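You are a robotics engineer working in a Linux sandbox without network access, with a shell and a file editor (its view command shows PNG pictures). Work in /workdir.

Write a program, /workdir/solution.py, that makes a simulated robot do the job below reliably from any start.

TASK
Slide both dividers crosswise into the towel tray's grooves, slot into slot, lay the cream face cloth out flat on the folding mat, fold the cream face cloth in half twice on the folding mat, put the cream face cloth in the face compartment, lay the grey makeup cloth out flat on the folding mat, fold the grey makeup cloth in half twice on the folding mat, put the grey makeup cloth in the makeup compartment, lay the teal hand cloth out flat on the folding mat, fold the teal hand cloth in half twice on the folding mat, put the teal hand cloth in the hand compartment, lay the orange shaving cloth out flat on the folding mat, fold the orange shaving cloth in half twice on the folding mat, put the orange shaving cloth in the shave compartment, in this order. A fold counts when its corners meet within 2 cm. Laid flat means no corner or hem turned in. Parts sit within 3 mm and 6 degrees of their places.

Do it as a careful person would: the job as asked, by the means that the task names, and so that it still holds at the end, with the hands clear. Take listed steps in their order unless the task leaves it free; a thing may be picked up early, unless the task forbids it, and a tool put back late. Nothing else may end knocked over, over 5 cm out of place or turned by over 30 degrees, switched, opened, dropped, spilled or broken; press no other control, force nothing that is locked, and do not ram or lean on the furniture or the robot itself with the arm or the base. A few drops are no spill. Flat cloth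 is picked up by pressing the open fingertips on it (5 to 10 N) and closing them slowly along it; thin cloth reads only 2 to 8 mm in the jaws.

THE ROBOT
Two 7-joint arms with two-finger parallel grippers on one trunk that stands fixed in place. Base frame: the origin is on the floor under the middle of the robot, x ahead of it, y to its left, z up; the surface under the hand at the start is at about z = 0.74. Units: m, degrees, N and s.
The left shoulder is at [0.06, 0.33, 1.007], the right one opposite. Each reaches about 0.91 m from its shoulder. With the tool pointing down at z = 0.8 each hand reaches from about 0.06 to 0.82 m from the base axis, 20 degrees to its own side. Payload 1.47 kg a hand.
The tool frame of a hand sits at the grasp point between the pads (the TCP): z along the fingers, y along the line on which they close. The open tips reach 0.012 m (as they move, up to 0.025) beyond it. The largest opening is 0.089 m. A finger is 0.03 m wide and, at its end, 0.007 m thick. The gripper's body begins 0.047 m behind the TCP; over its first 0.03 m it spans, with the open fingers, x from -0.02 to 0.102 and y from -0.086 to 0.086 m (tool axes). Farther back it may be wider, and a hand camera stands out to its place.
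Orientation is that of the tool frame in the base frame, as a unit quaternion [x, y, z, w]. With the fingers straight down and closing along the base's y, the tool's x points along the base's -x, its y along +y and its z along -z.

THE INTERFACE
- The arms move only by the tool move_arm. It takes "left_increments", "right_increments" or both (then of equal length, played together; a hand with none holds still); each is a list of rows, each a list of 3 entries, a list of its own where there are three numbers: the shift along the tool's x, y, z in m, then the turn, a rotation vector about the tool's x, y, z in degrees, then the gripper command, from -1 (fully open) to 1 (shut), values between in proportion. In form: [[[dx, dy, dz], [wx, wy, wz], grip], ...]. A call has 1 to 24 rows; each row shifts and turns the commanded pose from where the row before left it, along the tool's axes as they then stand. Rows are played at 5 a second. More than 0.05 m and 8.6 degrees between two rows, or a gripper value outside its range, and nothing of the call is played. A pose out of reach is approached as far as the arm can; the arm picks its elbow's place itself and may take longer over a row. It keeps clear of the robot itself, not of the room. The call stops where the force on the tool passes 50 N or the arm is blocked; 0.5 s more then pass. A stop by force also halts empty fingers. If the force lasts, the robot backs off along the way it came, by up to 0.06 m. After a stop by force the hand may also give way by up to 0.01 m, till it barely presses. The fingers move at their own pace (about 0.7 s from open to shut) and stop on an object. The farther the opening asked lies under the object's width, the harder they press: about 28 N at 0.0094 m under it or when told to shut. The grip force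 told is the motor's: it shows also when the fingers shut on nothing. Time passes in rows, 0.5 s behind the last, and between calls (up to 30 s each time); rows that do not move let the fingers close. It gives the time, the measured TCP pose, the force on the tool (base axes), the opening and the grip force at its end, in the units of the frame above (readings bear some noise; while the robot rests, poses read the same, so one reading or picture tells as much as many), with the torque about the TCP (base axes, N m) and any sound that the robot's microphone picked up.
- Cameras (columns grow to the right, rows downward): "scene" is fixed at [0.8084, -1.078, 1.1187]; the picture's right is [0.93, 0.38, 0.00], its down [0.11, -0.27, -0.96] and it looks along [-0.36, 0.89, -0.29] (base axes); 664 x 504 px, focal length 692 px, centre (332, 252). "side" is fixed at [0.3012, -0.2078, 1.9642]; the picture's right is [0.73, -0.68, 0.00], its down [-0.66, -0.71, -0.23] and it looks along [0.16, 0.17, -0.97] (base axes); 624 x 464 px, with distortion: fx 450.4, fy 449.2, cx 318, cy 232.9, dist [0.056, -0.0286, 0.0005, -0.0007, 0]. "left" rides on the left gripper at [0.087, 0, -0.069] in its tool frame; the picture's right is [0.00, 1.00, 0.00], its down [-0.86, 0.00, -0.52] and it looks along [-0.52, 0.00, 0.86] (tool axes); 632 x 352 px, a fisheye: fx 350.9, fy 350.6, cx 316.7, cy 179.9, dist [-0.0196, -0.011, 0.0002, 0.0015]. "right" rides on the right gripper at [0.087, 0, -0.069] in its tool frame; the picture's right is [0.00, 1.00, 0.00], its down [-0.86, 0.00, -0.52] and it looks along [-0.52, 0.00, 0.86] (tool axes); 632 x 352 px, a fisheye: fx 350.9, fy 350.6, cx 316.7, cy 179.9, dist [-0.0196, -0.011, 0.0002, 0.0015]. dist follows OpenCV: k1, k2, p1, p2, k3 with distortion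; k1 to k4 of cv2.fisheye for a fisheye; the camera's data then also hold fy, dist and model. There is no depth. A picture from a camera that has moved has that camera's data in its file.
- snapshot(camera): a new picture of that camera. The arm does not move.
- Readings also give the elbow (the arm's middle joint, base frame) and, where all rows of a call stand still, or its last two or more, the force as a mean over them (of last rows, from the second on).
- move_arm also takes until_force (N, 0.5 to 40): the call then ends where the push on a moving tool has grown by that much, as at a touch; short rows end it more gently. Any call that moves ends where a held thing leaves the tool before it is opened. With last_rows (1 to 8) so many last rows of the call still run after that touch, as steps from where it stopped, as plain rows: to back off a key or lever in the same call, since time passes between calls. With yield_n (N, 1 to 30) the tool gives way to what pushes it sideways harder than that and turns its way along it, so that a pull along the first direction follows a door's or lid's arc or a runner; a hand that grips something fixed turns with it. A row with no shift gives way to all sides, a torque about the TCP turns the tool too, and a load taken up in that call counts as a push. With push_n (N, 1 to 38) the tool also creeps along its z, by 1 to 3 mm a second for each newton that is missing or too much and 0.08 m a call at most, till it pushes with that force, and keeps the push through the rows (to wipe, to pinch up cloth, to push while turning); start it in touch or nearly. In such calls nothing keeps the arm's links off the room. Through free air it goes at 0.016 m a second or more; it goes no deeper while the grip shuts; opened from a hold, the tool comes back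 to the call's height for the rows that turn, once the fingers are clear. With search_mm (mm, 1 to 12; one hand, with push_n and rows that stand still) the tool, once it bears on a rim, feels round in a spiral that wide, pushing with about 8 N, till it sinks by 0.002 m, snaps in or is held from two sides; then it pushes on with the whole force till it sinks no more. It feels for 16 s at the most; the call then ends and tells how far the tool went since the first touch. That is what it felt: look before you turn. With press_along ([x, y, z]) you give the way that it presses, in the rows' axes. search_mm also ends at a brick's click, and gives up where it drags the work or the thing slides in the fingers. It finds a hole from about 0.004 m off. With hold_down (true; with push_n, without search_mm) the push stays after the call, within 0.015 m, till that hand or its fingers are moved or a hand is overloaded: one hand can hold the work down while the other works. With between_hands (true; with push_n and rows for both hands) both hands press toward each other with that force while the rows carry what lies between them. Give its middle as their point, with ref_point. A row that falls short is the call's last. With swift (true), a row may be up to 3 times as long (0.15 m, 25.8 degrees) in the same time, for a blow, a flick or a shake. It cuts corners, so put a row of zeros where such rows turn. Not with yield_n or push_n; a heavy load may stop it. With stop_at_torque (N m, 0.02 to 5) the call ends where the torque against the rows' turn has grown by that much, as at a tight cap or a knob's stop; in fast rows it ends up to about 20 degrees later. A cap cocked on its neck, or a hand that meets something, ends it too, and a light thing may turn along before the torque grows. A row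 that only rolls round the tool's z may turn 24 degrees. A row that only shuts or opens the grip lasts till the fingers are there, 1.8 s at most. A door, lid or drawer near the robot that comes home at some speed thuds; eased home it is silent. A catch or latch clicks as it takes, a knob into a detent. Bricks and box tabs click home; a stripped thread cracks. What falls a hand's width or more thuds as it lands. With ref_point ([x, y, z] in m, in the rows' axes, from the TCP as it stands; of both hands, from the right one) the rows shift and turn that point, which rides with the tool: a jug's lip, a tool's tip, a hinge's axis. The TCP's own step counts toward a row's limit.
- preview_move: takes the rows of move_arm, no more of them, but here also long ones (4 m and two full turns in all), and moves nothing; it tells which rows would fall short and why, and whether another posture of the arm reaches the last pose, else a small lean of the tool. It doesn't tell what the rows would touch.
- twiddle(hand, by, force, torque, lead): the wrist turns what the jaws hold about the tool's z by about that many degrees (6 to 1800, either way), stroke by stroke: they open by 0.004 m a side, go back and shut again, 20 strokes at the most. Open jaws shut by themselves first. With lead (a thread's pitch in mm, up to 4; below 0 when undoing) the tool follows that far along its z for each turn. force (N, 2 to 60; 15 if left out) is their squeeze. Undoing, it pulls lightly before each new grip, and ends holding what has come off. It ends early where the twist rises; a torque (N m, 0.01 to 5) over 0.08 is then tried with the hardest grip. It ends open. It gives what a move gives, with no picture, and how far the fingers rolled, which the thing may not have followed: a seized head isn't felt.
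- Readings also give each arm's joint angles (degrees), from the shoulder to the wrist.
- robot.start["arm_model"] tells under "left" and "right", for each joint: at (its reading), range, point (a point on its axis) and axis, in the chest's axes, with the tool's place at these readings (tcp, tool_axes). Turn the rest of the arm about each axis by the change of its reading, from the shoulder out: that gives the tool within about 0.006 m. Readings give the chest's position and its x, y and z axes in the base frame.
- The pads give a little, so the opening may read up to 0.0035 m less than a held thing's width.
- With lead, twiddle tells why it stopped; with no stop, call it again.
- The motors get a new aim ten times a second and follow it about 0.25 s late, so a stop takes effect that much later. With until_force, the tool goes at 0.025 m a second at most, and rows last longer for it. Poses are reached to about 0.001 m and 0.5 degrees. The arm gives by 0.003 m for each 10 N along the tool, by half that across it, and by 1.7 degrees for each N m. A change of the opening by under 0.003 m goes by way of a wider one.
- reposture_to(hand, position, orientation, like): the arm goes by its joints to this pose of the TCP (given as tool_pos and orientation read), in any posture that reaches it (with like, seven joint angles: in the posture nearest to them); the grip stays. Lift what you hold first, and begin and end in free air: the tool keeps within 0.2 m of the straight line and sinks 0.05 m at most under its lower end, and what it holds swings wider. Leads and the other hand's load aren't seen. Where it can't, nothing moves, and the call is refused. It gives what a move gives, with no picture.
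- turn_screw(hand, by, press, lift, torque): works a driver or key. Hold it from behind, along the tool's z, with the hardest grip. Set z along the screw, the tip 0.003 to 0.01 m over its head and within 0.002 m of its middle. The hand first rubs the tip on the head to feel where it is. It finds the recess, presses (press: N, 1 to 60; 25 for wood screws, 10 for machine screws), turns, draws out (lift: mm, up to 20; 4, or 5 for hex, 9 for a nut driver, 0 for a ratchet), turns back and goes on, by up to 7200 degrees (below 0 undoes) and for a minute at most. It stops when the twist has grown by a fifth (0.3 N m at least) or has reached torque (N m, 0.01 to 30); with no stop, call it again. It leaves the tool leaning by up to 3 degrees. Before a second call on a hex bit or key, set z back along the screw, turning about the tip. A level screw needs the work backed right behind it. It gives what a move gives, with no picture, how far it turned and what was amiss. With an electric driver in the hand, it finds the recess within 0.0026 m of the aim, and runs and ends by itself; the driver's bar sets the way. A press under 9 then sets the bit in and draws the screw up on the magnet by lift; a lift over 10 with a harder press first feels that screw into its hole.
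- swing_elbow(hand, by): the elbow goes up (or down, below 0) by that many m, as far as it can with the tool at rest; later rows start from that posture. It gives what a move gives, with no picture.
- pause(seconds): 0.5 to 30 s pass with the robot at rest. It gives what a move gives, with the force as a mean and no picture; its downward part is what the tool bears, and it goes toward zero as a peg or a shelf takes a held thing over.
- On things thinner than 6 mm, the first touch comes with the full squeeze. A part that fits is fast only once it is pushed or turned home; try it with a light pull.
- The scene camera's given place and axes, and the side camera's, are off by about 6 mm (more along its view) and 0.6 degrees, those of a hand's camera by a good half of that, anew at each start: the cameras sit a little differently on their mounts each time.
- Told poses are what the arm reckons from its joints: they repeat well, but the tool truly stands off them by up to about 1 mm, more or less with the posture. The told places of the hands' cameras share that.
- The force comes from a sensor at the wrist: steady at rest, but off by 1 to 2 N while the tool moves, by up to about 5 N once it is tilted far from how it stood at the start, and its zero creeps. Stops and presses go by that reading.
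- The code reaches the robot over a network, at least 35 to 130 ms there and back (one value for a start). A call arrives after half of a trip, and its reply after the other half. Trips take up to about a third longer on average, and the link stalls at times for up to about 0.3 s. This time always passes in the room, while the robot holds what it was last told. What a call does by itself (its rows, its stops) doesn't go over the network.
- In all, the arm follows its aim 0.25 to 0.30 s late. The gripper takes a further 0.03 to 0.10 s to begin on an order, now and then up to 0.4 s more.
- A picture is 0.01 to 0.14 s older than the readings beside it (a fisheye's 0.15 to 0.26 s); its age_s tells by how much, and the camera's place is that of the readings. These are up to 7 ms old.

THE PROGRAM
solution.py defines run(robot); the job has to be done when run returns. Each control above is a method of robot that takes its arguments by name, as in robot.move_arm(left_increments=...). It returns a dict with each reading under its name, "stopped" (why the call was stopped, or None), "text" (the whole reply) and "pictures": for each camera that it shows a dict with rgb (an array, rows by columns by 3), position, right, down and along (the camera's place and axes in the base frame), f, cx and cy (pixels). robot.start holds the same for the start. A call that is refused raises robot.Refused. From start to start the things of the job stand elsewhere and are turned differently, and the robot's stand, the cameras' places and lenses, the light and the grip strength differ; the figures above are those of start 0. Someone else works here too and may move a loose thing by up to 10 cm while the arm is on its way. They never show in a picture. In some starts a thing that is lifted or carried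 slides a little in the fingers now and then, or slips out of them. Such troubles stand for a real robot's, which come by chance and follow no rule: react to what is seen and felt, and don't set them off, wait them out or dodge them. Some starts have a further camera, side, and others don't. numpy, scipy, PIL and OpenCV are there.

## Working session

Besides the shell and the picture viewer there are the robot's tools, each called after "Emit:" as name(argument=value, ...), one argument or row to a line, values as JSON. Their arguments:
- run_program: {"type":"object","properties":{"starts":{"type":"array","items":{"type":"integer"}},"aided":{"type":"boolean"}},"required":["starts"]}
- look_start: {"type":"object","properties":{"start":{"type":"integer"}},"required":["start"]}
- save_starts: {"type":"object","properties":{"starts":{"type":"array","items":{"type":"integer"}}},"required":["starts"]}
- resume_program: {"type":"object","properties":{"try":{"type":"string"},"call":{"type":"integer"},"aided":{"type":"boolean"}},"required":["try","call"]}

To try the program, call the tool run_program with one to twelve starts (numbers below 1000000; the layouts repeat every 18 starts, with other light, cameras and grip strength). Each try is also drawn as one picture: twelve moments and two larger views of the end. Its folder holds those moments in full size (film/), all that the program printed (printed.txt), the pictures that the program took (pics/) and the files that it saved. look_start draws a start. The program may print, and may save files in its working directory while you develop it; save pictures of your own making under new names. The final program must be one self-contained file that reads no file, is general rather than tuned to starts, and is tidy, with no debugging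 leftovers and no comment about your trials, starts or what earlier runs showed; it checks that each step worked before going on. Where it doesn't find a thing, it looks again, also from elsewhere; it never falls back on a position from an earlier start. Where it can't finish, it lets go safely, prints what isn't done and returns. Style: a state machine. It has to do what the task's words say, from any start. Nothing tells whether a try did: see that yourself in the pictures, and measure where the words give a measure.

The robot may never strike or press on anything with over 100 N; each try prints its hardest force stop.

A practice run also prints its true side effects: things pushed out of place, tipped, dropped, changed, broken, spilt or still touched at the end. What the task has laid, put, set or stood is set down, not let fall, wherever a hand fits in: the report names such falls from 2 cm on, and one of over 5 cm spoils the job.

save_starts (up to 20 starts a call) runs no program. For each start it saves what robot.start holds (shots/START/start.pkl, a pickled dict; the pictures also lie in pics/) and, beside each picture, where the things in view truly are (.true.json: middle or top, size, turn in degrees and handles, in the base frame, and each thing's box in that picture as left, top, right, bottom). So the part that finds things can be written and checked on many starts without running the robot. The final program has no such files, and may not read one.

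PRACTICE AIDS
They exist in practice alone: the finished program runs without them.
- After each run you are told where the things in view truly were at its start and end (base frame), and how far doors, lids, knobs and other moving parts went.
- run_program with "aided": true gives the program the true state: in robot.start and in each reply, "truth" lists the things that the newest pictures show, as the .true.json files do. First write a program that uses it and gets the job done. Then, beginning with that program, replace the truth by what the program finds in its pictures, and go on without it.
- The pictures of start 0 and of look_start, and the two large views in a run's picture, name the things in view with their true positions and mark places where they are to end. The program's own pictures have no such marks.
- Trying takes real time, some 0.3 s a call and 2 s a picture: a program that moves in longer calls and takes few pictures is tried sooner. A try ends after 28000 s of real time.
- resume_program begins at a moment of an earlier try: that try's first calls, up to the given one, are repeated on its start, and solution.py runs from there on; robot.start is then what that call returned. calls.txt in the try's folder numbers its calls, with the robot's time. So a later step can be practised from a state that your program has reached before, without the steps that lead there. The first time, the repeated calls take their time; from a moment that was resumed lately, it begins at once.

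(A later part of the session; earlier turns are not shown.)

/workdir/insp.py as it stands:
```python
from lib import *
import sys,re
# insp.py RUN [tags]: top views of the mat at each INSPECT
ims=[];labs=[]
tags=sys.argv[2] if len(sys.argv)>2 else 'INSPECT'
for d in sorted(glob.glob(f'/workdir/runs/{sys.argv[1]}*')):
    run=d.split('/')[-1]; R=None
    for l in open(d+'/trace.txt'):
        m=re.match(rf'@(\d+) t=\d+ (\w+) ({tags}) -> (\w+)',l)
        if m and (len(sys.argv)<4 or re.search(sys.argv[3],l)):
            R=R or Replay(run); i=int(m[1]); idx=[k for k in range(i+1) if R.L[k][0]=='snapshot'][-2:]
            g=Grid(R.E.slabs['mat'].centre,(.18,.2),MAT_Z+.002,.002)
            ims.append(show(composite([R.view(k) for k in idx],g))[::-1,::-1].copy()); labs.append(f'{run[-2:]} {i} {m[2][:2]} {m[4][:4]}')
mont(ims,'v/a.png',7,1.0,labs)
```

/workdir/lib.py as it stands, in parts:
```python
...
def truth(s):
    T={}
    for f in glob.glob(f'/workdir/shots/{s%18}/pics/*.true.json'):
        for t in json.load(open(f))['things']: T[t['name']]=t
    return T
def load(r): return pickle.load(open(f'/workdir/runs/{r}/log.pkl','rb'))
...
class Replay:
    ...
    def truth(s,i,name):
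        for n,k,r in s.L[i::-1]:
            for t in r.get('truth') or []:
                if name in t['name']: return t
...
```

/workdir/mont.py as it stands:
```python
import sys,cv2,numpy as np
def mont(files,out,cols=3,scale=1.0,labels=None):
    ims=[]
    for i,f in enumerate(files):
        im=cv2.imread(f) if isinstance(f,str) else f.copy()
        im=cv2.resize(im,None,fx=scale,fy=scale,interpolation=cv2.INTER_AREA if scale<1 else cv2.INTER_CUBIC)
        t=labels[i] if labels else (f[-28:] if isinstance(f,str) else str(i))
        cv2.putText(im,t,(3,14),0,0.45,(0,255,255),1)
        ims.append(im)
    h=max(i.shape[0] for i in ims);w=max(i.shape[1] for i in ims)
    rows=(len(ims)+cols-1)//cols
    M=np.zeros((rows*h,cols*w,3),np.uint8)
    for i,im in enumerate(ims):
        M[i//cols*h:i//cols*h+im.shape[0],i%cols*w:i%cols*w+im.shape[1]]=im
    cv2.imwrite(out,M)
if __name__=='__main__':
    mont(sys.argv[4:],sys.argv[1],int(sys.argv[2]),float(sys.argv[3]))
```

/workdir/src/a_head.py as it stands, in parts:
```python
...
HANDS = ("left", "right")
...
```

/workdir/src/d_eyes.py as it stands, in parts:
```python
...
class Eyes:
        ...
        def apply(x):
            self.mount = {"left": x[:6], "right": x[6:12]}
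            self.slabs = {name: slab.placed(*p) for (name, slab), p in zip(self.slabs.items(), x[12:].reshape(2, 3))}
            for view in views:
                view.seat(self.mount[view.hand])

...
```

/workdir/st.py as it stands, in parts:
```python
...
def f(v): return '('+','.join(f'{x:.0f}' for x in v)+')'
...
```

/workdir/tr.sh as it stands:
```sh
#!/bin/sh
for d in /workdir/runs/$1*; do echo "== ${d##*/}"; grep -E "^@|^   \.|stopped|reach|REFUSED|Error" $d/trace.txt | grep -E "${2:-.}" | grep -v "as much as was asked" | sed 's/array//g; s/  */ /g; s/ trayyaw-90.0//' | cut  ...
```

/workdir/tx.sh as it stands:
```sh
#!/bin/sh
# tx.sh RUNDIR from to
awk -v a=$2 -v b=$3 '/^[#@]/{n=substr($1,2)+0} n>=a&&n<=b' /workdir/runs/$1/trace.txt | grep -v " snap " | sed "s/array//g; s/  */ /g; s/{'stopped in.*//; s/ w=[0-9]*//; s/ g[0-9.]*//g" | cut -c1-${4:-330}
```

```bash
cd /workdir && ./tr.sh 039 "SLIDE" 170; ./tr.sh 039_start3144 "teal|rect" 200 | sed -n 8,26p
```

```text
== 039_start3142
== 039_start3143
@221 t=436 grey INSPECT -> SLIDE [[-99,-110,3],[139,-117,15],[125,127,5],[-130,116,6]] open0.97 top22 d[228,238,245,255,326,356]
@223 t=441 grey SLIDE -> INSPECT [[-102,-117,2],[135,-122,16],[125,127,5],[-131,119,8]] open0.98 top16 d[237,238,249,256,333,359]
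@226 t=443 grey INSPECT -> SLIDE [[-103,-118,3],[135,-122,16],[125,127,5],[-131,119,6]] open0.99 top16 d[238,239,249,256,335,359]
@228 t=448 grey SLIDE -> INSPECT [[-105,-118,2],[125,-125,15],[125,127,5],[-131,122,7]] open0.99 top15 d[230,241,252,256,336,356]
== 039_start3144
@118 t=214 cream INSPECT -> SLIDE [[-124,-143,7],[131,-124,11],[112,128,5],[-143,113,6]] open1.0 top11 d[253,255,256,257,359,362]
@120 t=220 cream SLIDE -> INSPECT [[-119,-140,7],[129,-123,12],[123,127,6],[-131,117,6]] open0.98 top12 d[249,250,254,257,354,360]
@248 t=502 teal INSPECT -> SLIDE [[132,-129,6],[-126,-110,3],[-86,145,4],[155,121,4]] open0.97 top15 d[242,251,258,259,350,364]
@250 t=508 teal SLIDE -> INSPECT [[128,-130,6],[-129,-123,3],[-115,127,4],[141,126,4]] open0.98 top11 d[250,256,256,257,354,367]
@253 t=510 teal INSPECT -> SLIDE [[128,-130,6],[-129,-124,3],[-115,128,4],[141,126,4]] open0.99 top10 d[252,256,256,257,354,368]
@255 t=516 teal SLIDE -> INSPECT [[126,-130,5],[-129,-124,3],[-126,124,7],[130,128,4]] open0.99 top13 d[248,255,256,258,358,361]
== 039_start3145
@320 t=662 orange INSPECT -> SLIDE [[-107,142,4],[147,130,3],[131,-123,8],[-125,-110,3]] open0.99 top11 d[253,254,254,256,356,363]
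@322 t=667 orange SLIDE -> INSPECT [[-125,124,4],[132,133,3],[129,-123,8],[-127,-122,3]] open0.98 top11 d[246,256,256,257,354,363]
== 039_start3146
@222 t=456 grey INSPECT -> SLIDE [[-107,-142,5],[142,-121,14],[130,126,8],[-127,116,6]] open0.99 top14 d[247,250,257,259,358,359]
@224 t=461 grey SLIDE -> INSPECT [[-125,-127,5],[127,-128,14],[129,126,8],[-128,123,7]] open1.0 top14 d[250,252,254,257,358,359]
== 039_start3147
@267 t=568 orange INSPECT -> SLIDE [[131,-125,10],[-125,-120,3],[-104,136,3],[147,115,5]] open0.95 top14 d[241,252,256,257,351,359]
@269 t=573 orange SLIDE -> INSPECT [[129,-127,10],[-128,-123,3],[-118,130,3],[133,126,5]] open0.97 top11 d[251,253,253,257,357,361]
@225 t=450 teal FIND_CLOTH -> DRAW_OUT [[261,202,5],[312,109,0],[150,101,8],[336,29,2]] open0.36 top57 d[84,106,150,162,189,200]
@230 t=464 teal DRAW_OUT -> OPEN_UP [[14,55,7],[41,-81,4],[10,46,3],[-8,266,34]] open0.38 top36 d[11,131,139,214,223,352]
@237 t=482 teal OPEN_UP -> INSPECT [[4,-83,11],[139,-183,55],[18,-76,3],[112,148,18]] open0.39 top91 d[18,170,174,243,255,334]
 . rect [[0.122, 0.127], [0.116, 0.126], [0.141, -0.201], [0.183, -0.175]] [0.006 0.328 0.05 0.308] inf 0.0291 9.2909 | 
@240 t=484 teal INSPECT -> SPREAD [[23,-107,11],[143,-203,0],[32,-96,3],[114,131,18]] open0.43 top59 d[16,154,154,242,255,336]
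@245 t=500 teal SPREAD -> INSPECT [[132,-129,6],[-126,-110,3],[-86,145,4],[155,121,4]] open0.97 top15 d[242,251,258,259,350,364]
 . rect [[0.161, 0.106], [-0.091, 0.139], [-0.131, -0.11], [0.133, -0.128]] [0.254 0.252 0.265 0.236] 0.0129 0.064 -6.9103 | 
@248 t=502 teal INSPECT -> SLIDE [[132,-129,6],[-126,-110,3],[-86,145,4],[155,121,4]] open0.97 top15 d[242,251,258,259,350,364]
@250 t=508 teal SLIDE -> INSPECT [[128,-130,6],[-129,-123,3],[-115,127,4],[141,126,4]] open0.98 top11 d[250,256,256,257,354,367]
 . rect [[0.152, 0.121], [-0.114, 0.123], [-0.13, -0.125], [0.129, -0.127]] [0.266 0.248 0.259 0.249] 0.006 0.0657 -2.624 | 
@253 t=510 teal INSPECT -> SLIDE [[128,-130,6],[-129,-124,3],[-115,128,4],[141,126,4]] open0.99 top10 d[252,256,256,257,354,368]
@255 t=516 teal SLIDE -> INSPECT [[126,-130,5],[-129,-124,3],[-126,124,7],[130,128,4]] open0.99 top13 d[248,255,256,258,358,361]
 . rect [[0.136, 0.123], [-0.122, 0.121], [-0.128, -0.125], [0.131, -0.128]] [0.258 0.247 0.259 0.251] 0.0061 0.0649 -0.8422 | 
@258 t=518 teal INSPECT -> FOLD_ONCE [[126,-130,5],[-129,-124,3],[-127,124,5],[130,128,4]] open0.99 top13 d[248,255,257,258,359,361]
@263 t=534 teal FOLD_ONCE -> CHECK_HALF [[-130,-115,12],[-128,-124,3],[-131,123,4],[-123,133,11]] open0.51 top22 d[13,15,238,247,248,257]
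@266 t=536 teal CHECK_HALF -> FOLD_AGAIN [[-130,-115,12],[-128,-124,3],[-131,123,4],[-123,133,11]] open0.51 top22 d[13,15,238,247,248,257]
@271 t=557 teal FOLD_AGAIN -> CHECK_QUARTER [[-132,125,14],[-130,117,23],[-131,123,3],[-122,137,9]] open0.27 top41 d[11,12,16,18,21,26]
@274 t=559 teal CHECK_QUARTER -> UNFOLD [[-132,125,14],[-130,117,23],[-131,123,3],[-122,137,9]] open0.27 top41 d[11,12,16,18,21,26]
@280 t=574 teal UNFOLD -> OPEN_UP [[38,34,3],[16,262,18],[-87,44,3],[30,-72,4]] open0.45 top42 d[106,125,165,230,242,335]
```

```bash
cd /workdir && cat > t25.py <<'E'
from st import *
n=Counter()
for d in sorted(glob.glob('/workdir/runs/03[4-9]*/data.pkl')+glob.glob('/workdir/runs/04*/data.pkl')):
    D=[e for e in pickle.load(open(d,'rb')) if e['tag'] in('INSPECT','SPREAD','SLIDE','rect')]
    I=[(k,e) for k,e in enumerate(D) if e['tag']=='INSPECT']
    for (k,a),(k2,b) in zip(I,I[1:]):
        if a['a'][0]=='SPREAD' and a['item']==b['item']:
            def so(e): c=e['c']*1e3; return c[[int((c[:,:2]@s).argmax()) for s in ((1,1),(-1,1),(-1,-1),(1,-1))]]
            flat=a['open']>.93; n[flat,b['a'][0],b['open']>.93]+=1
            if flat: print(d.split('/')[-2][1:3],d.split('/')[-2][-2:],a['call'],a['item'][:2],''.join(f(p[:2]) for p in so(a)),'->',''.join(f(p[:2]) for p in so(b)),b['a'][0][:4])
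print(sorted(n.items()))
E
python t25.py
```

```text
34 24 155 gr (123,90)(-130,95)(-108,-162)(138,-134) -> (130,126)(-123,143)(-140,-113)(118,-125) SPRE
34 24 163 gr (130,126)(-123,143)(-140,-113)(118,-125) -> (127,123)(-128,129)(-131,-128)(125,-130) FOLD
34 25 163 gr (131,126)(-126,114)(-107,-144)(145,-120) -> (128,127)(-130,129)(-131,-128)(127,-126) FOLD
34 25 239 te (173,118)(-77,169)(-121,-81)(129,-120) -> (86,138)(86,138)(76,-201)(76,-201) SPRE
34 25 332 or (115,125)(-142,131)(-145,-127)(111,-125) -> (129,127)(-130,129)(-130,-128)(128,-127) FOLD
34 26 327 or (119,126)(-139,114)(-123,-143)(133,-125) -> (138,130)(-119,130)(-120,-128)(134,-126) FOLD
34 28 220 te (129,120)(-116,148)(-142,-109)(112,-125) -> (132,124)(-123,145)(-141,-114)(117,-127) FOLD
36 34 278 te (118,129)(-141,114)(-123,-143)(135,-125) -> (133,126)(-122,132)(-124,-126)(134,-127) FOLD
36 35 93 cr (131,126)(-126,115)(-104,-143)(144,-121) -> (128,127)(-130,128)(-130,-130)(128,-126) FOLD
38 36 162 gr (146,126)(-108,144)(-127,-112)(131,-120) -> (109,126)(-145,110)(-122,-145)(132,-124) SPRE
38 36 170 gr (109,126)(-145,110)(-122,-145)(132,-124) -> (136,126)(-123,132)(-122,-125)(131,-125) FOLD
38 36 213 gr (140,130)(-117,134)(-117,-124)(139,-124) -> (138,126)(-118,135)(-125,-123)(127,-127) SPRE
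38 36 224 gr (138,126)(-118,135)(-125,-123)(127,-127) -> (135,128)(-123,130)(-122,-128)(136,-128) FOLD
38 37 289 or (142,119)(-103,141)(-125,-114)(130,-127) -> (129,128)(-125,133)(-128,-124)(129,-125) FOLD
38 38 186 gr (117,129)(-140,117)(-123,-141)(131,-120) -> (140,129)(-118,129)(-117,-128)(141,-126) SPRE
38 38 194 gr (140,129)(-118,129)(-117,-128)(141,-126) -> (140,127)(-118,130)(-117,-128)(139,-128) SPRE
38 38 202 gr (140,127)(-118,130)(-117,-128)(139,-128) -> (142,128)(-116,131)(-118,-128)(140,-128) SPRE
38 38 210 gr (142,128)(-116,131)(-118,-128)(140,-128) -> (140,128)(-118,131)(-119,-128)(138,-128) SPRE
38 38 218 gr (140,128)(-118,131)(-119,-128)(138,-128) -> (141,128)(-117,132)(-119,-127)(138,-128) SPRE
38 38 226 gr (141,128)(-117,132)(-119,-127)(138,-128) -> (140,128)(-118,130)(-118,-129)(139,-127) SPRE
38 38 234 gr (140,128)(-118,130)(-118,-129)(139,-127) -> (141,126)(-118,130)(-119,-128)(139,-128) SPRE
38 39 153 gr (113,131)(-143,118)(-109,-136)(126,-123) -> (116,127)(-140,128)(-140,-130)(117,-127) SPRE
38 39 161 gr (116,127)(-140,128)(-140,-130)(117,-127) -> (131,125)(-125,133)(-126,-125)(132,-128) FOLD
38 39 288 or (149,122)(-106,144)(-125,-114)(130,-125) -> (149,122)(-92,143)(-124,-109)(123,-129) SPRE
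38 39 294 or (149,122)(-92,143)(-124,-109)(123,-129) -> (120,119)(-132,126)(-134,-130)(121,-124) SPRE
38 39 302 or (120,119)(-132,126)(-134,-130)(121,-124) -> (120,119)(-134,121)(-129,-131)(121,-93) SPRE
38 40 323 te (131,124)(-116,139)(-140,-112)(116,-120) -> (133,126)(-122,144)(-137,-112)(120,-124) FOLD
39 43 120 cr (130,126)(-125,130)(-128,-129)(127,-124) -> (129,127)(-125,130)(-128,-129)(127,-124) DRAW
39 43 231 gr (125,127)(-132,122)(-105,-118)(125,-125) -> (131,128)(-124,134)(-128,-121)(130,-124) FOLD
39 46 346 or (142,134)(-99,141)(-124,-106)(133,-120) -> (131,125)(-125,124)(-124,-134)(131,-127) FOLD
[((False, 'DRAW_OUT', False), 8), ((False, 'FOLD_ONCE', True), 87), ((False, 'SLIDE', True), 6), ((False, 'SPREAD', False), 38), ((False, 'SPREAD', True), 17), ((True, 'DRAW_OUT', True), 1), ((True, 'FOLD_ONCE', True), 14), ((True, 'SPREAD', False), 2), ((True, 'SPREAD', True), 13)]
```

```bash
cd /workdir && ./tx.sh 039_start3143 112 132 260; python insp.py 039_start3143 INSPECT
```

```text
 . rect [[0.113, 0.145], [-0.091, 0.018], [0.069, -0.185], [0.104, -0.154]] [0.24 0.259 0.047 0.3 ] 0.0127 0.0366 22.7185 | 
 . edge 0.88 [([0.2802, 0.1702]), ([ 0.4368, -0.0316])] | 
@112 t=211 cream INSPECT -> SPREAD [[-42,-35,9],[73,-180,3],[-85,21,3],[125,156,18]] open0.56 top24 d[71,185,250,254,256,340]
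#113 move t=213.7 l=8 r=8 swift=True L[0.304,0.154,0.7775] F[0.0,-0.1,0.8] w0.0319 R[0.4272,-0.0041,0.7785] F[-0.3,-0.2,-0.5] w0.0323 
#114 move t=216.5 l=11 r=11 push_n=7 L[0.3067,0.1533,0.7706] F[0.2,1.0,8.8] w0.004 R[0.4299,0.0005,0.771] F[2.3,2.5,6.8] w0.0044 
 . pinch 0.004 0.0044 | 
#115 move t=220.3 l=15 r=15 L[0.1741,0.249,1.0384] F[0.0,-0.1,0.4] w0.004 R[0.1744,0.0516,1.0348] F[-0.3,-0.1,-0.4] w0.0044 
#116 move t=223.5 l=13 r=13 L[0.4675,0.25,0.7797] F[-0.2,0.1,1.1] w0.004 R[0.4674,0.0531,0.7772] F[-1.2,-0.5,0.3] w0.0044 
#117 move t=225.9 l=9 r=9 L[0.5074,0.2501,0.8402] F[0.2,0.0,0.7] w0.0205 R[0.5075,0.0523,0.8374] F[-0.6,-0.4,-0.6] w0.0196 
@117 t=226 cream SPREAD -> INSPECT [[-128,-129,3],[127,-124,11],[130,126,12],[-125,130,8]] open1.0 top12 d[250,255,255,259,358,363]
#118 move t=228.0 l=7 r=7 swift=True L[0.3654,0.2739,1.0908] F[-0.4,-0.1,0.4] w0.0889 R[0.3646,0.0275,1.0872] F[-0.5,-0.2,0.1] w0.0889 
 . rect [[0.129, 0.126], [-0.118, 0.126], [-0.126, -0.128], [0.125, -0.125]] [0.247 0.254 0.251 0.251] 0.0275 0.0643 -0.4865 | 
 . edge 0.89 [([0.4961, 0.2752]), ([0.237 , 0.2782])] | 
@120 t=228 cream INSPECT -> SPREAD [[-128,-129,3],[127,-124,11],[130,126,12],[-125,130,8]] open1.0 top12 d[250,255,255,259,358,363]
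#121 move t=230.1 l=9 r=9 swift=True L[0.4466,0.2678,0.9192] F[0.0,0.1,0.6] w0.0436 R[0.2966,0.1897,0.9437] F[-0.8,0.2,-0.3] w0.0429 {'right hand out of reach, approached as far as the arm can': 'row 4 (row 4: the arm would meet the other arm; short by 0.041 m
#122 move t=230.9 l=1 L[0.4458,0.268,0.9336] F[-0.1,0.0,0.4] w0.0317 
#123 repo t=232.2 hand=left L[0.4671,0.2664,0.9345] F[-0.3,-0.4,0.5] w0.0317 
#124 move t=233.8 l=4 L[0.4665,0.2667,0.7774] F[-0.1,0.2,0.5] w0.0317 
#125 move t=234.8 r=1 R[0.2964,0.1897,0.944] F[-0.3,-0.1,-0.5] w0.0319 
REFUSED reposture_to it found no way there; nothing moved
#126 move t=235.7 r=5 R[0.2959,0.1908,0.943] F[-0.5,0.0,-0.4] w0.0319 {'right hand out of reach, approached as far as the arm can': 'row 1 (row 1: the arm would meet the other arm; short by 0.036 m and 6.0 degrees)'}
#127 move t=236.8 l=13 r=13 push_n=7 L[0.4652,0.277,0.7733] F[-0.8,-0.8,0.3] w0.0317 R[0.3,0.205,0.9211] F[-0.7,1.1,1.5] w0.0319 stopped in row 3 (right hand): the arm was blocked (hand on the other arm); the commanded {'the right wrist leant on something, up 
 . pinch 0.0317 0.0319 | 
#128 move t=241.2 l=18 r=18 L[0.1723,0.252,1.0375] F[-0.2,0.1,0.4] w0.0 R[0.1731,0.0493,1.0371] F[-0.3,-0.3,-0.2] w0.0 {'the right wrist leant on something, up to 5 N': '', 'hardest press of base, trunk or arm so far': '48 N', 'stops so far': 1}
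#129 move t=244.5 l=13 r=13 L[0.4654,0.251,0.7787] F[-0.5,-0.2,1.0] w0.0 R[0.4666,0.0509,0.7799] F[-0.4,-0.2,-0.4] w0.0 {'hardest press of base, trunk or arm so far': '48 N', 'stops so far': 1}
#130 move t=247.0 l=9 r=9 L[0.5059,0.2499,0.8399] F[-0.5,0.4,0.4] w0.0196 R[0.5074,0.0507,0.8408] F[-0.4,-0.5,-0.3] w0.0196 {'hardest press of base, trunk or arm so far': '48 N', 'stops so far': 1}
@130 t=247 cream SPREAD -> INSPECT [[-128,-129,3],[127,-124,11],[129,127,12],[-125,130,8]] open1.0 top12 d[251,254,255,259,358,363]
#131 move t=249.6 l=10 r=10 swift=True L[0.3634,0.2734,1.09] F[-0.1,-0.1,1.0] w0.0889 R[0.3632,0.0276,1.0904] F[-0.4,-0.1,-0.3] w0.0889 {'hardest press of base, trunk or arm so far': '48 N', 'stops so far': 1}
```

View /workdir/v/a.png

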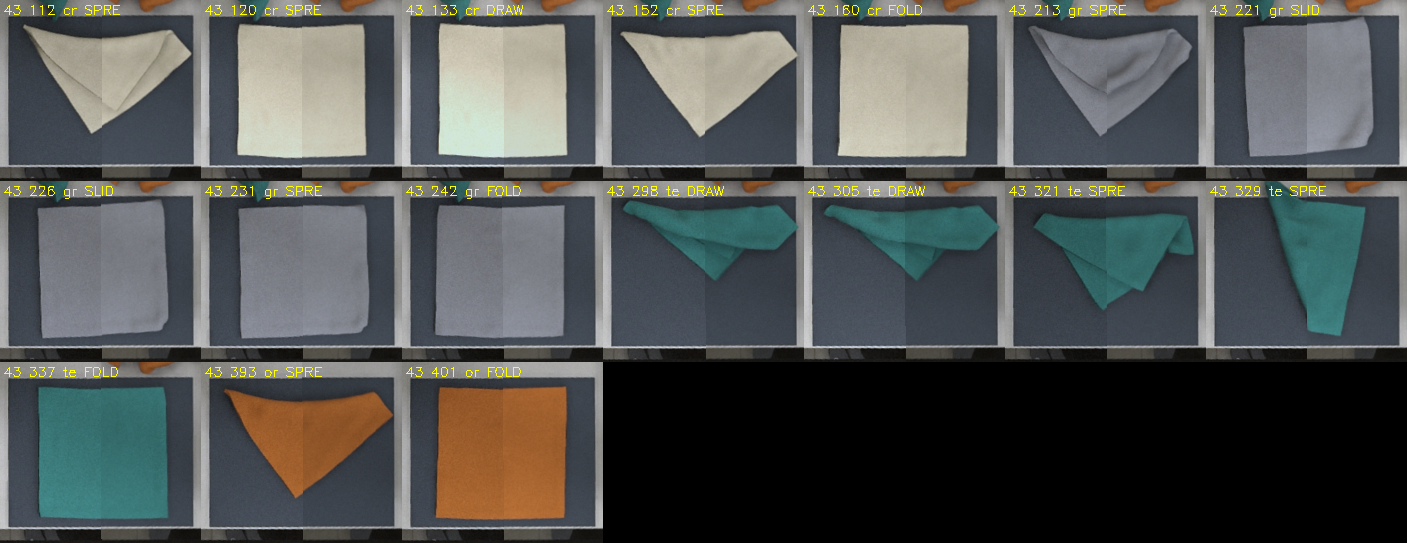

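```bash
cd /workdir && for d in runs/03[3-9]*; do grep -HoE "^#[0-9]+ .*(would meet [a-z' ]*|leant on[a-z0-9N, ]*|blocked[a-z (]*|force on the tool[a-z0-9 ]*)" $d/trace.txt | sed -E 's/runs\/(...)_start(....)\/trace.txt:(#[0-9]+).*(would meet.*|leant on.*|blocked.*|force on the tool.*)/\1 \2 \3 \4/'; done; echo; grep -hoE "hardest press[a-z, ]*': '[0-9]+ N" runs/03[3-9]*/trace.txt | sort | uniq -c; grep -lE "hardest press" runs/03[3-9]*/trace.txt; grep -hoE "\{'[a-z ]+" runs/03[3-9]*/trace.txt | sort | uniq -c | sort -rn | head
```

```text
034 3124 #31 force on the tool changed by as much as was asked
034 3124 #34 force on the tool changed by as much as was asked
034 3124 #36 force on the tool changed by as much as was asked
034 3124 #58 force on the tool changed by as much as was asked
034 3124 #60 force on the tool changed by as much as was asked
034 3125 #31 force on the tool changed by as much as was asked
034 3125 #34 force on the tool changed by as much as was asked
034 3125 #36 force on the tool changed by as much as was asked
034 3125 #55 force on the tool changed by as much as was asked
034 3125 #58 force on the tool changed by as much as was asked
034 3125 #60 force on the tool changed by as much as was asked
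034 3125 #176 would meet the robot's body
034 3125 #177 force on the tool passed its limit at 56 
034 3126 #31 force on the tool changed by as much as was asked
034 3126 #34 force on the tool changed by as much as was asked
034 3126 #36 force on the tool changed by as much as was asked
034 3126 #55 force on the tool changed by as much as was asked
034 3126 #58 force on the tool changed by as much as was asked
034 3126 #60 force on the tool changed by as much as was asked
034 3126 #236 force on the tool passed its limit at 70 
034 3127 #31 force on the tool changed by as much as was asked
034 3127 #34 force on the tool changed by as much as was asked
034 3127 #36 force on the tool changed by as much as was asked
034 3127 #55 force on the tool changed by as much as was asked
034 3127 #58 force on the tool changed by as much as was asked
034 3127 #60 force on the tool changed by as much as was asked
034 3128 #34 force on the tool changed by as much as was asked
034 3128 #36 force on the tool changed by as much as was asked
034 3128 #55 force on the tool changed by as much as was asked
034 3128 #58 force on the tool changed by as much as was asked
034 3128 #60 force on the tool changed by as much as was asked
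034 3129 #34 force on the tool changed by as much as was asked
034 3129 #36 force on the tool changed by as much as was asked
034 3129 #52 force on the tool changed by as much as was asked
034 3129 #55 force on the tool changed by as much as was asked
034 3129 #57 force on the tool changed by as much as was asked
034 3129 #225 force on the tool passed its limit at 54 
035 3130 #48 force on the tool changed by as much as was asked
035 3130 #51 force on the tool changed by as much as was asked
035 3130 #53 force on the tool changed by as much as was asked
035 3130 #69 force on the tool changed by as much as was asked
035 3130 #72 force on the tool changed by as much as was asked
035 3130 #74 force on the tool changed by as much as was asked
035 3131 #31 force on the tool changed by as much as was asked
035 3131 #34 force on the tool changed by as much as was asked
035 3131 #36 force on the tool changed by as much as was asked
035 3131 #55 force on the tool changed by as much as was asked
035 3131 #58 force on the tool changed by as much as was asked
035 3131 #60 force on the tool changed by as much as was asked
035 3132 #31 force on the tool changed by as much as was asked
035 3132 #34 force on the tool changed by as much as was asked
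035 3132 #36 force on the tool changed by as much as was asked
035 3132 #55 force on the tool changed by as much as was asked
035 3132 #58 force on the tool changed by as much as was asked
035 3132 #60 force on the tool changed by as much as was asked
035 3133 #48 force on the tool changed by as much as was asked
035 3133 #51 force on the tool changed by as much as was asked
035 3133 #53 force on the tool changed by as much as was asked
035 3133 #72 force on the tool changed by as much as was asked
035 3133 #75 force on the tool changed by as much as was asked
035 3133 #77 force on the tool changed by as much as was asked
035 3134 #31 force on the tool changed by as much as was asked
035 3134 #34 force on the tool changed by as much as was asked
035 3134 #36 force on the tool changed by as much as was asked
035 3134 #58 force on the tool changed by as much as was asked
035 3134 #60 force on the tool changed by as much as was asked
035 3135 #34 force on the tool changed by as much as was asked
035 3135 #37 force on the tool changed by as much as was asked
035 3135 #39 force on the tool changed by as much as was asked
035 3135 #61 force on the tool changed by as much as was asked
035 3135 #63 force on the tool changed by as much as was asked
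036 3130 #48 force on the tool changed by as much as was asked
036 3130 #51 force on the tool changed by as much as was asked
036 3130 #53 force on the tool changed by as much as was asked
036 3130 #69 force on the tool changed by as much as was asked
036 3130 #72 force on the tool changed by as much as was asked
036 3130 #74 force on the tool changed by as much as was asked
036 3131 #31 force on the tool changed by as much as was asked
036 3131 #34 force on the tool changed by as much as was asked
036 3131 #36 force on the tool changed by as much as was asked
036 3131 #55 force on the tool changed by as much as was asked
036 3131 #58 force on the tool changed by as much as was asked
036 3131 #60 force on the tool changed by as much as was asked
036 3132 #31 force on the tool changed by as much as was asked
036 3132 #34 force on the tool changed by as much as was asked
036 3132 #36 force on the tool changed by as much as was asked
036 3132 #58 force on the tool changed by as much as was asked
036 3132 #60 force on the tool changed by as much as was asked
036 3133 #48 force on the tool changed by as much as was asked
036 3133 #51 force on the tool changed by as much as was asked
036 3133 #53 force on the tool changed by as much as was asked
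036 3133 #75 force on the tool changed by as much as was asked
036 3133 #77 force on the tool changed by as much as was asked
036 3134 #31 force on the tool changed by as much as was asked
036 3134 #34 force on the tool changed by as much as was asked
036 3134 #36 force on the tool changed by as much as was asked
036 3134 #58 force on the tool changed by as much as was asked
036 3134 #60 force on the tool changed by as much as was asked
036 3135 #34 force on the tool changed by as much as was asked
036 3135 #37 force on the tool changed by as much as was asked
036 3135 #39 force on the tool changed by as much as was asked
036 3135 #58 force on the tool changed by as much as was asked
036 3135 #61 force on the tool changed by as much as was asked
036 3135 #63 force on the tool changed by as much as was asked
037 3109 #15 force on the tool changed by as much as was asked
037 3109 #31 force on the tool changed by as much as was asked
037 3109 #34 force on the tool changed by as much as was asked
037 3109 #36 force on the tool changed by as much as was asked
038 3136 #34 force on the tool changed by as much as was asked
038 3136 #37 force on the tool changed by as much as was asked
038 3136 #39 force on the tool changed by as much as was asked
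038 3136 #58 force on the tool changed by as much as was asked
038 3136 #60 force on the tool changed by as much as was asked
038 3137 #31 force on the tool changed by as much as was asked
038 3137 #34 force on the tool changed by as much as was asked
038 3137 #36 force on the tool changed by as much as was asked
038 3137 #55 force on the tool changed by as much as was asked
038 3137 #58 force on the tool changed by as much as was asked
038 3137 #60 force on the tool changed by as much as was asked
038 3138 #31 force on the tool changed by as much as was asked
038 3138 #34 force on the tool changed by as much as was asked
038 3138 #36 force on the tool changed by as much as was asked
038 3138 #58 force on the tool changed by as much as was asked
038 3138 #60 force on the tool changed by as much as was asked
038 3139 #31 force on the tool changed by as much as was asked
038 3139 #34 force on the tool changed by as much as was asked
038 3139 #36 force on the tool changed by as much as was asked
038 3139 #58 force on the tool changed by as much as was asked
038 3139 #60 force on the tool changed by as much as was asked
038 3140 #31 force on the tool changed by as much as was asked
038 3140 #34 force on the tool changed by as much as was asked
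038 3140 #36 force on the tool changed by as much as was asked
038 3140 #54 force on the tool changed by as much as was asked
038 3140 #73 force on the tool changed by as much as was asked
038 3140 #76 force on the tool changed by as much as was asked
038 3140 #78 force on the tool changed by as much as was asked
038 3141 #31 force on the tool changed by as much as was asked
038 3141 #35 force on the tool changed by as much as was asked
038 3141 #51 force on the tool changed by as much as was asked
038 3141 #54 force on the tool changed by as much as was asked
038 3141 #56 force on the tool changed by as much as was asked
038 3141 #72 force on the tool changed by as much as was asked
038 3141 #75 force on the tool changed by as much as was asked
038 3141 #77 force on the tool changed by as much as was asked
039 3142 #31 force on the tool changed by as much as was asked
039 3142 #34 force on the tool changed by as much as was asked
039 3142 #36 force on the tool changed by as much as was asked
039 3142 #58 force on the tool changed by as much as was asked
039 3142 #60 force on the tool changed by as much as was asked
039 3143 #31 force on the tool changed by as much as was asked
039 3143 #34 force on the tool changed by as much as was asked
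039 3143 #36 force on the tool changed by as much as was asked
039 3143 #57 force on the tool changed by as much as was asked
039 3143 #76 force on the tool changed by as much as was asked
039 3143 #79 force on the tool changed by as much as was asked
039 3143 #81 force on the tool changed by as much as was asked
039 3143 #121 would meet the other arm
039 3143 #126 would meet the other arm
039 3143 #127 blocked (hand on the other arm
039 3143 #128 leant on something, up to 5 N
039 3143 #363 would meet the robot's body
039 3143 #364 leant on something, up to 5 N
039 3143 #365 blocked (upper arm on the other arm
039 3144 #48 force on the tool changed by as much as was asked
039 3144 #51 force on the tool changed by as much as was asked
039 3144 #53 force on the tool changed by as much as was asked
039 3144 #72 force on the tool changed by as much as was asked
039 3144 #75 force on the tool changed by as much as was asked
039 3144 #77 force on the tool changed by as much as was asked
039 3145 #31 force on the tool changed by as much as was asked
039 3145 #34 force on the tool changed by as much as was asked
039 3145 #36 force on the tool changed by as much as was asked
039 3145 #57 force on the tool changed by as much as was asked
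039 3145 #75 force on the tool changed by as much as was asked
039 3145 #91 force on the tool changed by as much as was asked
039 3145 #94 force on the tool changed by as much as was asked
039 3145 #96 force on the tool changed by as much as was asked
039 3146 #31 force on the tool changed by as much as was asked
039 3146 #34 force on the tool changed by as much as was asked
039 3146 #36 force on the tool changed by as much as was asked
039 3146 #55 force on the tool changed by as much as was asked
039 3146 #58 force on the tool changed by as much as was asked
039 3146 #60 force on the tool changed by as much as was asked
039 3146 #122 force on the tool changed by as much as was asked
039 3147 #31 force on the tool changed by as much as was asked
039 3147 #34 force on the tool changed by as much as was asked
039 3147 #36 force on the tool changed by as much as was asked
039 3147 #52 force on the tool changed by as much as was asked
039 3147 #55 force on the tool changed by as much as was asked
039 3147 #57 force on the tool changed by as much as was asked

    239 hardest press of base, trunk or arm so far': '48 N
runs/039_start3143/trace.txt
   2974 {'right hand out of reach
    352 {'stops so far
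    234 {'hardest press of base
    183 {'stopped in row 
      2 {'the right wrist leant on something
      1 {'left hand out of reach
```

```bash
cd /workdir && cat > t26.py <<'E'
from lib import *
import re
for d in sorted(glob.glob('/workdir/runs/03[689]*')):
    run=d.split('/')[-1]; L=load(run)
    st=[(int(m[1]),m[2][:2]+':'+m[3]) for l in open(d+'/trace.txt') if (m:=re.match(r'@(\d+) t=\d+ (\w+) (\w+) ->',l))]
    o={}
    for i,(n,k,r) in enumerate(L):
        if n=='snapshot':
            p=list(r['pictures'].values())[0]['rgb']; fr=(p.max(2)>=252).mean()
            if fr>.005:
                s=next((b for a,b in st if a>=i),'end'); o[s]=max(o.get(s,(0,0)),(round(fr*100),i))
    print(run[-4:],' '.join(f'{k}={v[0]}%@{v[1]}' for k,v in o.items()))
E
python t26.py
```

```text
3130 
3131 cr:CHECK_STOWED=2%@124 gr:STOW=2%@239
3132 
3133 
3134 sh:TAKE_DIVIDER=1%@20
3135 
3136 
3137 sh:SURVEY=2%@13 sh:TAKE_DIVIDER=8%@22 lo:TAKE_DIVIDER=2%@40 lo:SEAT_DIVIDER=2%@62 cr:STOW=5%@122 gr:STOW=5%@194 gr:CHECK_STOWED=7%@201 te:STOW=3%@255 end=3%@330
3138 
3139 
3140 
3141 
3142 sh:INSERT_DIVIDER=1%@28 cr:INSPECT=2%@92
3143 sh:SURVEY=5%@13 sh:TAKE_DIVIDER=1%@22 sh:SEAT_DIVIDER=1%@38 lo:TAKE_DIVIDER=1%@63 lo:SEAT_DIVIDER=1%@86 cr:FIND_CLOTH=1%@91 cr:INSPECT=11%@132 cr:OPEN_UP=4%@141 cr:CHECK_STOWED=3%@188 gr:INSPECT=3%@221 gr:STOW=3%@266 gr:CHECK_STOWED=4%@275 te:STOW=4%@361 te:CHECK_STOWED=3%@370 or:FIND_CLOTH=3%@374 or:STOW=4%@422 or:CHECK_STOWED=15%@430 end=9%@434
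3144 
3145 sh:TAKE_DIVIDER=1%@20 sh:INSERT_DIVIDER=1%@28 lo:TAKE_DIVIDER=1%@61 lo:INSERT_DIVIDER=8%@52
3146 sh:SURVEY=8%@5 sh:TAKE_DIVIDER=2%@19 sh:SEAT_DIVIDER=1%@38 lo:TAKE_DIVIDER=9%@40 lo:SEAT_DIVIDER=1%@62 cr:OPEN_UP=5%@77 cr:STOW=11%@111 cr:CHECK_STOWED=4%@118 cr:FIND_CLOTH=7%@120 cr:INSPECT=4%@133 gr:INSPECT=1%@227 gr:CHECK_STOWED=1%@257 te:OPEN_UP=3%@272 or:CHECK_HALF=1%@362 or:STOW=1%@375 or:CHECK_STOWED=1%@385
3147 
```

```bash
cd /workdir; grep -c "out of reach" runs/03[3-9]*/trace.txt | grep -v ":0"; python - <<'E'
import pickle
L=pickle.load(open('runs/039_start3143/log.pkl','rb'))
for i in list(range(343,369)):
    n,k,r=L[i]
    if n!='snapshot': print(i,n[:4],r['time'],r['right_tool_pos'],r['right_joint angles'],r['right_elbow'],'L',r['left_joint angles'][:3],r['left_elbow'])
for i in (363,364,365):
    r=L[i][2]; print(i,r['stopped'],{k:v for k,v in r.items() if not k.startswith(('left_','right_','chest')) and k not in('text','truth','pictures','stopped','time')})
E
```

```text
runs/034_start3125/trace.txt:1
runs/034_start3127/trace.txt:1
runs/034_start3129/trace.txt:1
runs/036_start3130/trace.txt:979
runs/036_start3131/trace.txt:979
runs/036_start3132/trace.txt:11
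runs/036_start3133/trace.txt:979
runs/036_start3134/trace.txt:19
runs/039_start3143/trace.txt:5
343 move 704.2 [0.2294, 0.0284, 0.941] [44.2, -7.1, 21.5, 127.5, -0.7, 66.4, 155.7] [0.055, -0.3081, 1.3039] L [33.4, -62.4, -4.8] [-0.1339, 0.463, 1.189]
346 move 707.2 [0.2938, 0.0278, 0.7741] [46.4, 10.6, 9.4, 144.0, 10.0, 18.7, 45.4] [0.1259, -0.2482, 1.2851] L [44.0, -40.8, -59.6] [-0.0322, 0.4819, 1.246]
347 move 708.0 [0.2937, 0.0278, 0.7742] [46.4, 10.6, 9.5, 144.0, 10.0, 18.7, 45.5] [0.1259, -0.2482, 1.2851] L [44.0, -40.8, -59.6] [-0.0322, 0.4819, 1.246]
348 repo 711.3 [0.2937, 0.0278, 0.7742] [46.4, 10.6, 9.4, 144.0, 10.0, 18.7, 45.5] [0.1259, -0.2482, 1.2851] L [-37.4, -15.1, 0.5] [0.0399, 0.3141, 1.3041]
349 move 712.1 [0.2937, 0.0278, 0.7742] [46.4, 10.6, 9.4, 144.0, 10.0, 18.7, 45.5] [0.1259, -0.2482, 1.2851] L [-37.4, -15.0, 0.5] [0.0399, 0.3141, 1.3041]
350 move 715.9 [0.2958, 0.036, 0.77] [23.0, 14.0, 35.8, 146.8, 47.4, 5.2, 9.3] [0.1509, -0.2582, 1.2811] L [-37.4, -15.1, 0.5] [0.0399, 0.3141, 1.3041]
351 move 718.9 [0.2919, 0.2475, 0.7851] [60.3, 42.1, 10.0, 87.8, -8.7, 51.0, 72.4] [0.1679, -0.1211, 1.1901] L [-37.4, -15.1, 0.5] [0.0399, 0.3141, 1.3041]
352 move 720.9 [0.2911, 0.2602, 0.8441] [60.6, 39.3, 10.7, 82.4, -7.7, 59.0, 72.1] [0.1621, -0.1291, 1.2009] L [-37.3, -15.1, 0.5] [0.0399, 0.3141, 1.3041]
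353 move 725.5 [0.2919, 0.2312, 0.8338] [59.0, 32.7, 9.8, 95.8, -5.3, 48.9, 69.2] [0.156, -0.1529, 1.2258] L [-37.3, -15.1, 0.5] [0.0399, 0.3141, 1.3041]
354 move 727.7 [0.2297, 0.0252, 0.9434] [63.7, -7.2, 2.4, 127.7, -3.1, 67.0, 157.2] [0.0649, -0.315, 1.3041] L [-17.2, -75.3, 33.3] [-0.192, 0.2221, 1.1241]
357 move 731.1 [0.4217, -0.2692, 1.0503] [73.1, -65.4, -50.6, 137.2, -36.7, 71.3, -19.4] [0.0252, -0.5829, 1.1588] L [-35.0, -14.9, -1.5] [0.0392, 0.317, 1.3041]
358 move 731.9 [0.4218, -0.2693, 1.0503] [73.1, -65.3, -50.6, 137.1, -36.7, 71.3, -19.4] [0.0249, -0.5832, 1.1599] L [-35.0, -14.9, -1.5] [0.0392, 0.317, 1.3041]
359 repo 734.0 [0.4226, -0.2691, 1.0508] [7.7, -33.1, -8.4, 138.6, 19.0, 62.4, -67.0] [-0.054, -0.3531, 1.2811] L [-35.0, -14.9, -1.5] [0.0392, 0.317, 1.3041]
360 move 734.8 [0.4223, -0.2692, 1.0509] [7.8, -33.2, -8.5, 138.7, 18.9, 62.4, -66.9] [-0.0551, -0.3538, 1.2809] L [-35.0, -14.9, -1.5] [0.0392, 0.317, 1.3041]
362 move 738.0 [0.2548, 0.2124, 0.7731] [41.0, 40.2, 35.9, 102.8, -40.7, 47.8, 8.9] [0.207, -0.1609, 1.203] L [-35.0, -14.7, -1.3] [0.0401, 0.317, 1.304]
363 move 741.1 [0.2733, 0.2128, 0.7748] [49.4, 37.7, 28.3, 104.2, -53.2, 47.6, 20.6] [0.182, -0.1501, 1.21] L [-35.0, -14.7, -1.3] [0.0401, 0.317, 1.304]
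364 move 741.9 [0.2754, 0.2129, 0.7752] [49.7, 37.5, 27.8, 104.4, -54.0, 47.6, 21.4] [0.1798, -0.15, 1.2109] L [-35.0, -14.7, -1.3] [0.0401, 0.317, 1.304]
365 move 742.9 [0.2757, 0.2124, 0.7765] [53.0, 36.3, 23.8, 104.8, -51.3, 45.9, 20.3] [0.171, -0.1479, 1.215] L [-35.0, -14.7, -1.3] [0.0401, 0.317, 1.304]
366 move 747.7 [0.6406, -0.1607, 0.9392] [2.3, 28.9, 18.3, 83.9, -9.3, 68.9, -65.8] [0.2439, -0.3059, 1.2391] L [-35.0, -14.7, -1.3] [0.0401, 0.317, 1.304]
367 move 751.5 [0.5239, -0.1633, 0.7947] [0.6, 31.7, 19.5, 103.8, -5.3, 63.4, -65.5] [0.2562, -0.31, 1.2298] L [-35.0, -14.7, -1.3] [0.0401, 0.317, 1.304]
368 move 753.4 [0.505, -0.1634, 0.852] [-0.7, 23.0, 21.2, 106.5, -2.6, 68.8, -66.0] [0.2201, -0.3129, 1.2581] L [-35.0, -14.7, -1.3] [0.0401, 0.317, 1.304]
363 None {'right hand out of reach, approached as far as the arm can': "row 10 (row 10: the arm would meet the robot's body; short by 0.001 m and 3.0 degrees)", "right joints allow a turn about the tool's z of": [200.0, -200.0], 'hardest press of base, trunk or arm so far': '48 N', 'stops so far': 1}
364 None {'right hand out of reach, approached as far as the arm can': "row 1 (row 1: the arm would meet the robot's body; short by 0.002 m and 3.0 degrees)", "right joints allow a turn about the tool's z of": [210.0, -30.0], 'the right wrist leant on something, up to 5 N': '', 'hardest press of base, trunk or arm so far': '48 N', 'stops so far': 1}
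365 stopped in row 1 (left hand): the arm was blocked (upper arm on the other arm); the commanded pose is now the measured one {'right hand out of reach, approached as far as the arm can': "row 1 (row 1: the arm would meet the robot's body; short by 0.002 m and 2.0 degrees)", "right joints allow a turn about the tool's z of": [200.0, -130.0], 'the right wrist leant on something, up to 5 N': '', 'hardest press of base, trunk or arm so far': '48 N', 'stops so far': 2, 'stopped in row 1 (left hand)': 'the arm was blocked (upper arm on the other arm); the commanded pose is now the measured one'}
```

```bash
cd /workdir && cat > t27.py <<'E'
from lib import *
for s in range(18):
    T_=truth(s); print(s,T_['folding mat']['top'][:2],end='; ')
print()
for d in sorted(glob.glob('/workdir/runs/03[4689]*')):
    run=d.split('/')[-1]; L=load(run); best={}
    for i,(n,k,r) in enumerate(L[:450]):
        if n=='move_arm':
            for h in HANDS:
                if h+'_increments' in k:
                    w=np.array(r[h+'_tool_pos'])-Rotation.from_quat(r[h+'_orientation']).apply([0,0,.25])
                    fl=[v[-75:] for kk,v in r.items() if kk.startswith(h+' hand out') and 'meet' in v]
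                    if fl: print('   ',run,i,h,w.round(3),fl)
                    if h not in best or w[0]<best[h][0][0]: best[h]=(w.round(3),i)
    print(run[-4:],int(run[-4:])%18,best['left'][0],best['left'][1],best['right'][0],best['right'][1])
E
python t27.py
```

```text
0 [0.415, 0.05]; 1 [0.365, 0.1]; 2 [0.415, 0.05]; 3 [0.365, 0.0]; 4 [0.365, 0.0]; 5 [0.415, 0.05]; 6 [0.415, 0.05]; 7 [0.415, 0.05]; 8 [0.465, 0.05]; 9 [0.415, 0.15]; 10 [0.415, -0.05]; 11 [0.365, 0.15]; 12 [0.415, 0.05]; 13 [0.415, 0.05]; 14 [0.415, 0.05]; 15 [0.465, 0.1]; 16 [0.415, 0.1]; 17 [0.365, 0.15]; 
3124 10 [0.221 0.046 1.286] 85 [0.213 0.056 1.002] 193
    034_start3125 176 left [0.249 0.252 1.026] ["w 2: the arm would meet the robot's body; short by 0.004 m and 0.0 degrees)"]
3125 11 [0.172 0.249 1.285] 166 [0.164 0.229 1.004] 199
3126 12 [0.22  0.149 1.284] 101 [0.218 0.145 1.005] 193
3127 13 [0.212 0.339 1.211] 74 [0.219 0.121 1.003] 250
3128 14 [0.22  0.356 1.211] 66 [0.217 0.12  1.003] 177
3129 15 [0.273 0.2   1.286] 155 [0.267 0.186 1.002] 182
3130 16 [0.224 0.223 1.289] 91 [ 0.225 -0.001  1.285] 99
3131 17 [0.17  0.272 1.288] 181 [0.168 0.219 1.002] 241
3132 0 [0.209 0.344 1.212] 74 [0.221 0.123 1.001] 121
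3133 1 [0.168 0.373 1.212] 83 [ 0.173 -0.027  1.285] 94
3134 2 [0.224 0.147 1.285] 273 [ 0.223 -0.083  1.284] 136
3135 3 [0.171 0.098 1.286] 223 [0.166 0.071 1.004] 186
3136 4 [0.167 0.321 1.212] 74 [0.168 0.06  1.001] 127
3137 5 [0.222 0.154 1.287] 165 [0.219 0.108 1.001] 124
3138 6 [0.224 0.147 1.287] 120 [ 0.224 -0.051  1.285] 120
3139 7 [0.223 0.144 1.288] 311 [0.217 0.119 1.002] 342
3140 8 [0.264 0.339 1.211] 87 [0.266 0.14  1.002] 354
3141 9 [0.22  0.245 1.286] 342 [0.21  0.21  1.004] 314
3142 10 [0.221 0.046 1.287] 269 [0.222 0.02  1.001] 119
    039_start3143 121 right [0.296 0.201 1.193] ['row 4: the arm would meet the other arm; short by 0.041 m and 11.0 degrees)']
    039_start3143 126 right [0.295 0.201 1.193] ['(row 1: the arm would meet the other arm; short by 0.036 m and 6.0 degrees)']
    039_start3143 363 right [0.185 0.211 1.009] [" 10: the arm would meet the robot's body; short by 0.001 m and 3.0 degrees)"]
    039_start3143 364 right [0.183 0.211 1.008] ["w 1: the arm would meet the robot's body; short by 0.002 m and 3.0 degrees)"]
    039_start3143 365 right [0.183 0.209 1.009] ["w 1: the arm would meet the robot's body; short by 0.002 m and 2.0 degrees)"]
3143 11 [0.171 0.277 1.285] 293 [0.171 0.047 1.283] 155
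3144 12 [0.224 0.146 1.286] 309 [0.222 0.104 1.001] 146
3145 13 [0.21  0.34  1.213] 113 [ 0.225 -0.035  1.285] 391
3146 14 [0.222 0.356 1.212] 66 [0.223 0.124 1.001] 314
3147 15 [0.274 0.205 1.284] 151 [ 0.274 -0.034  1.285] 143
```

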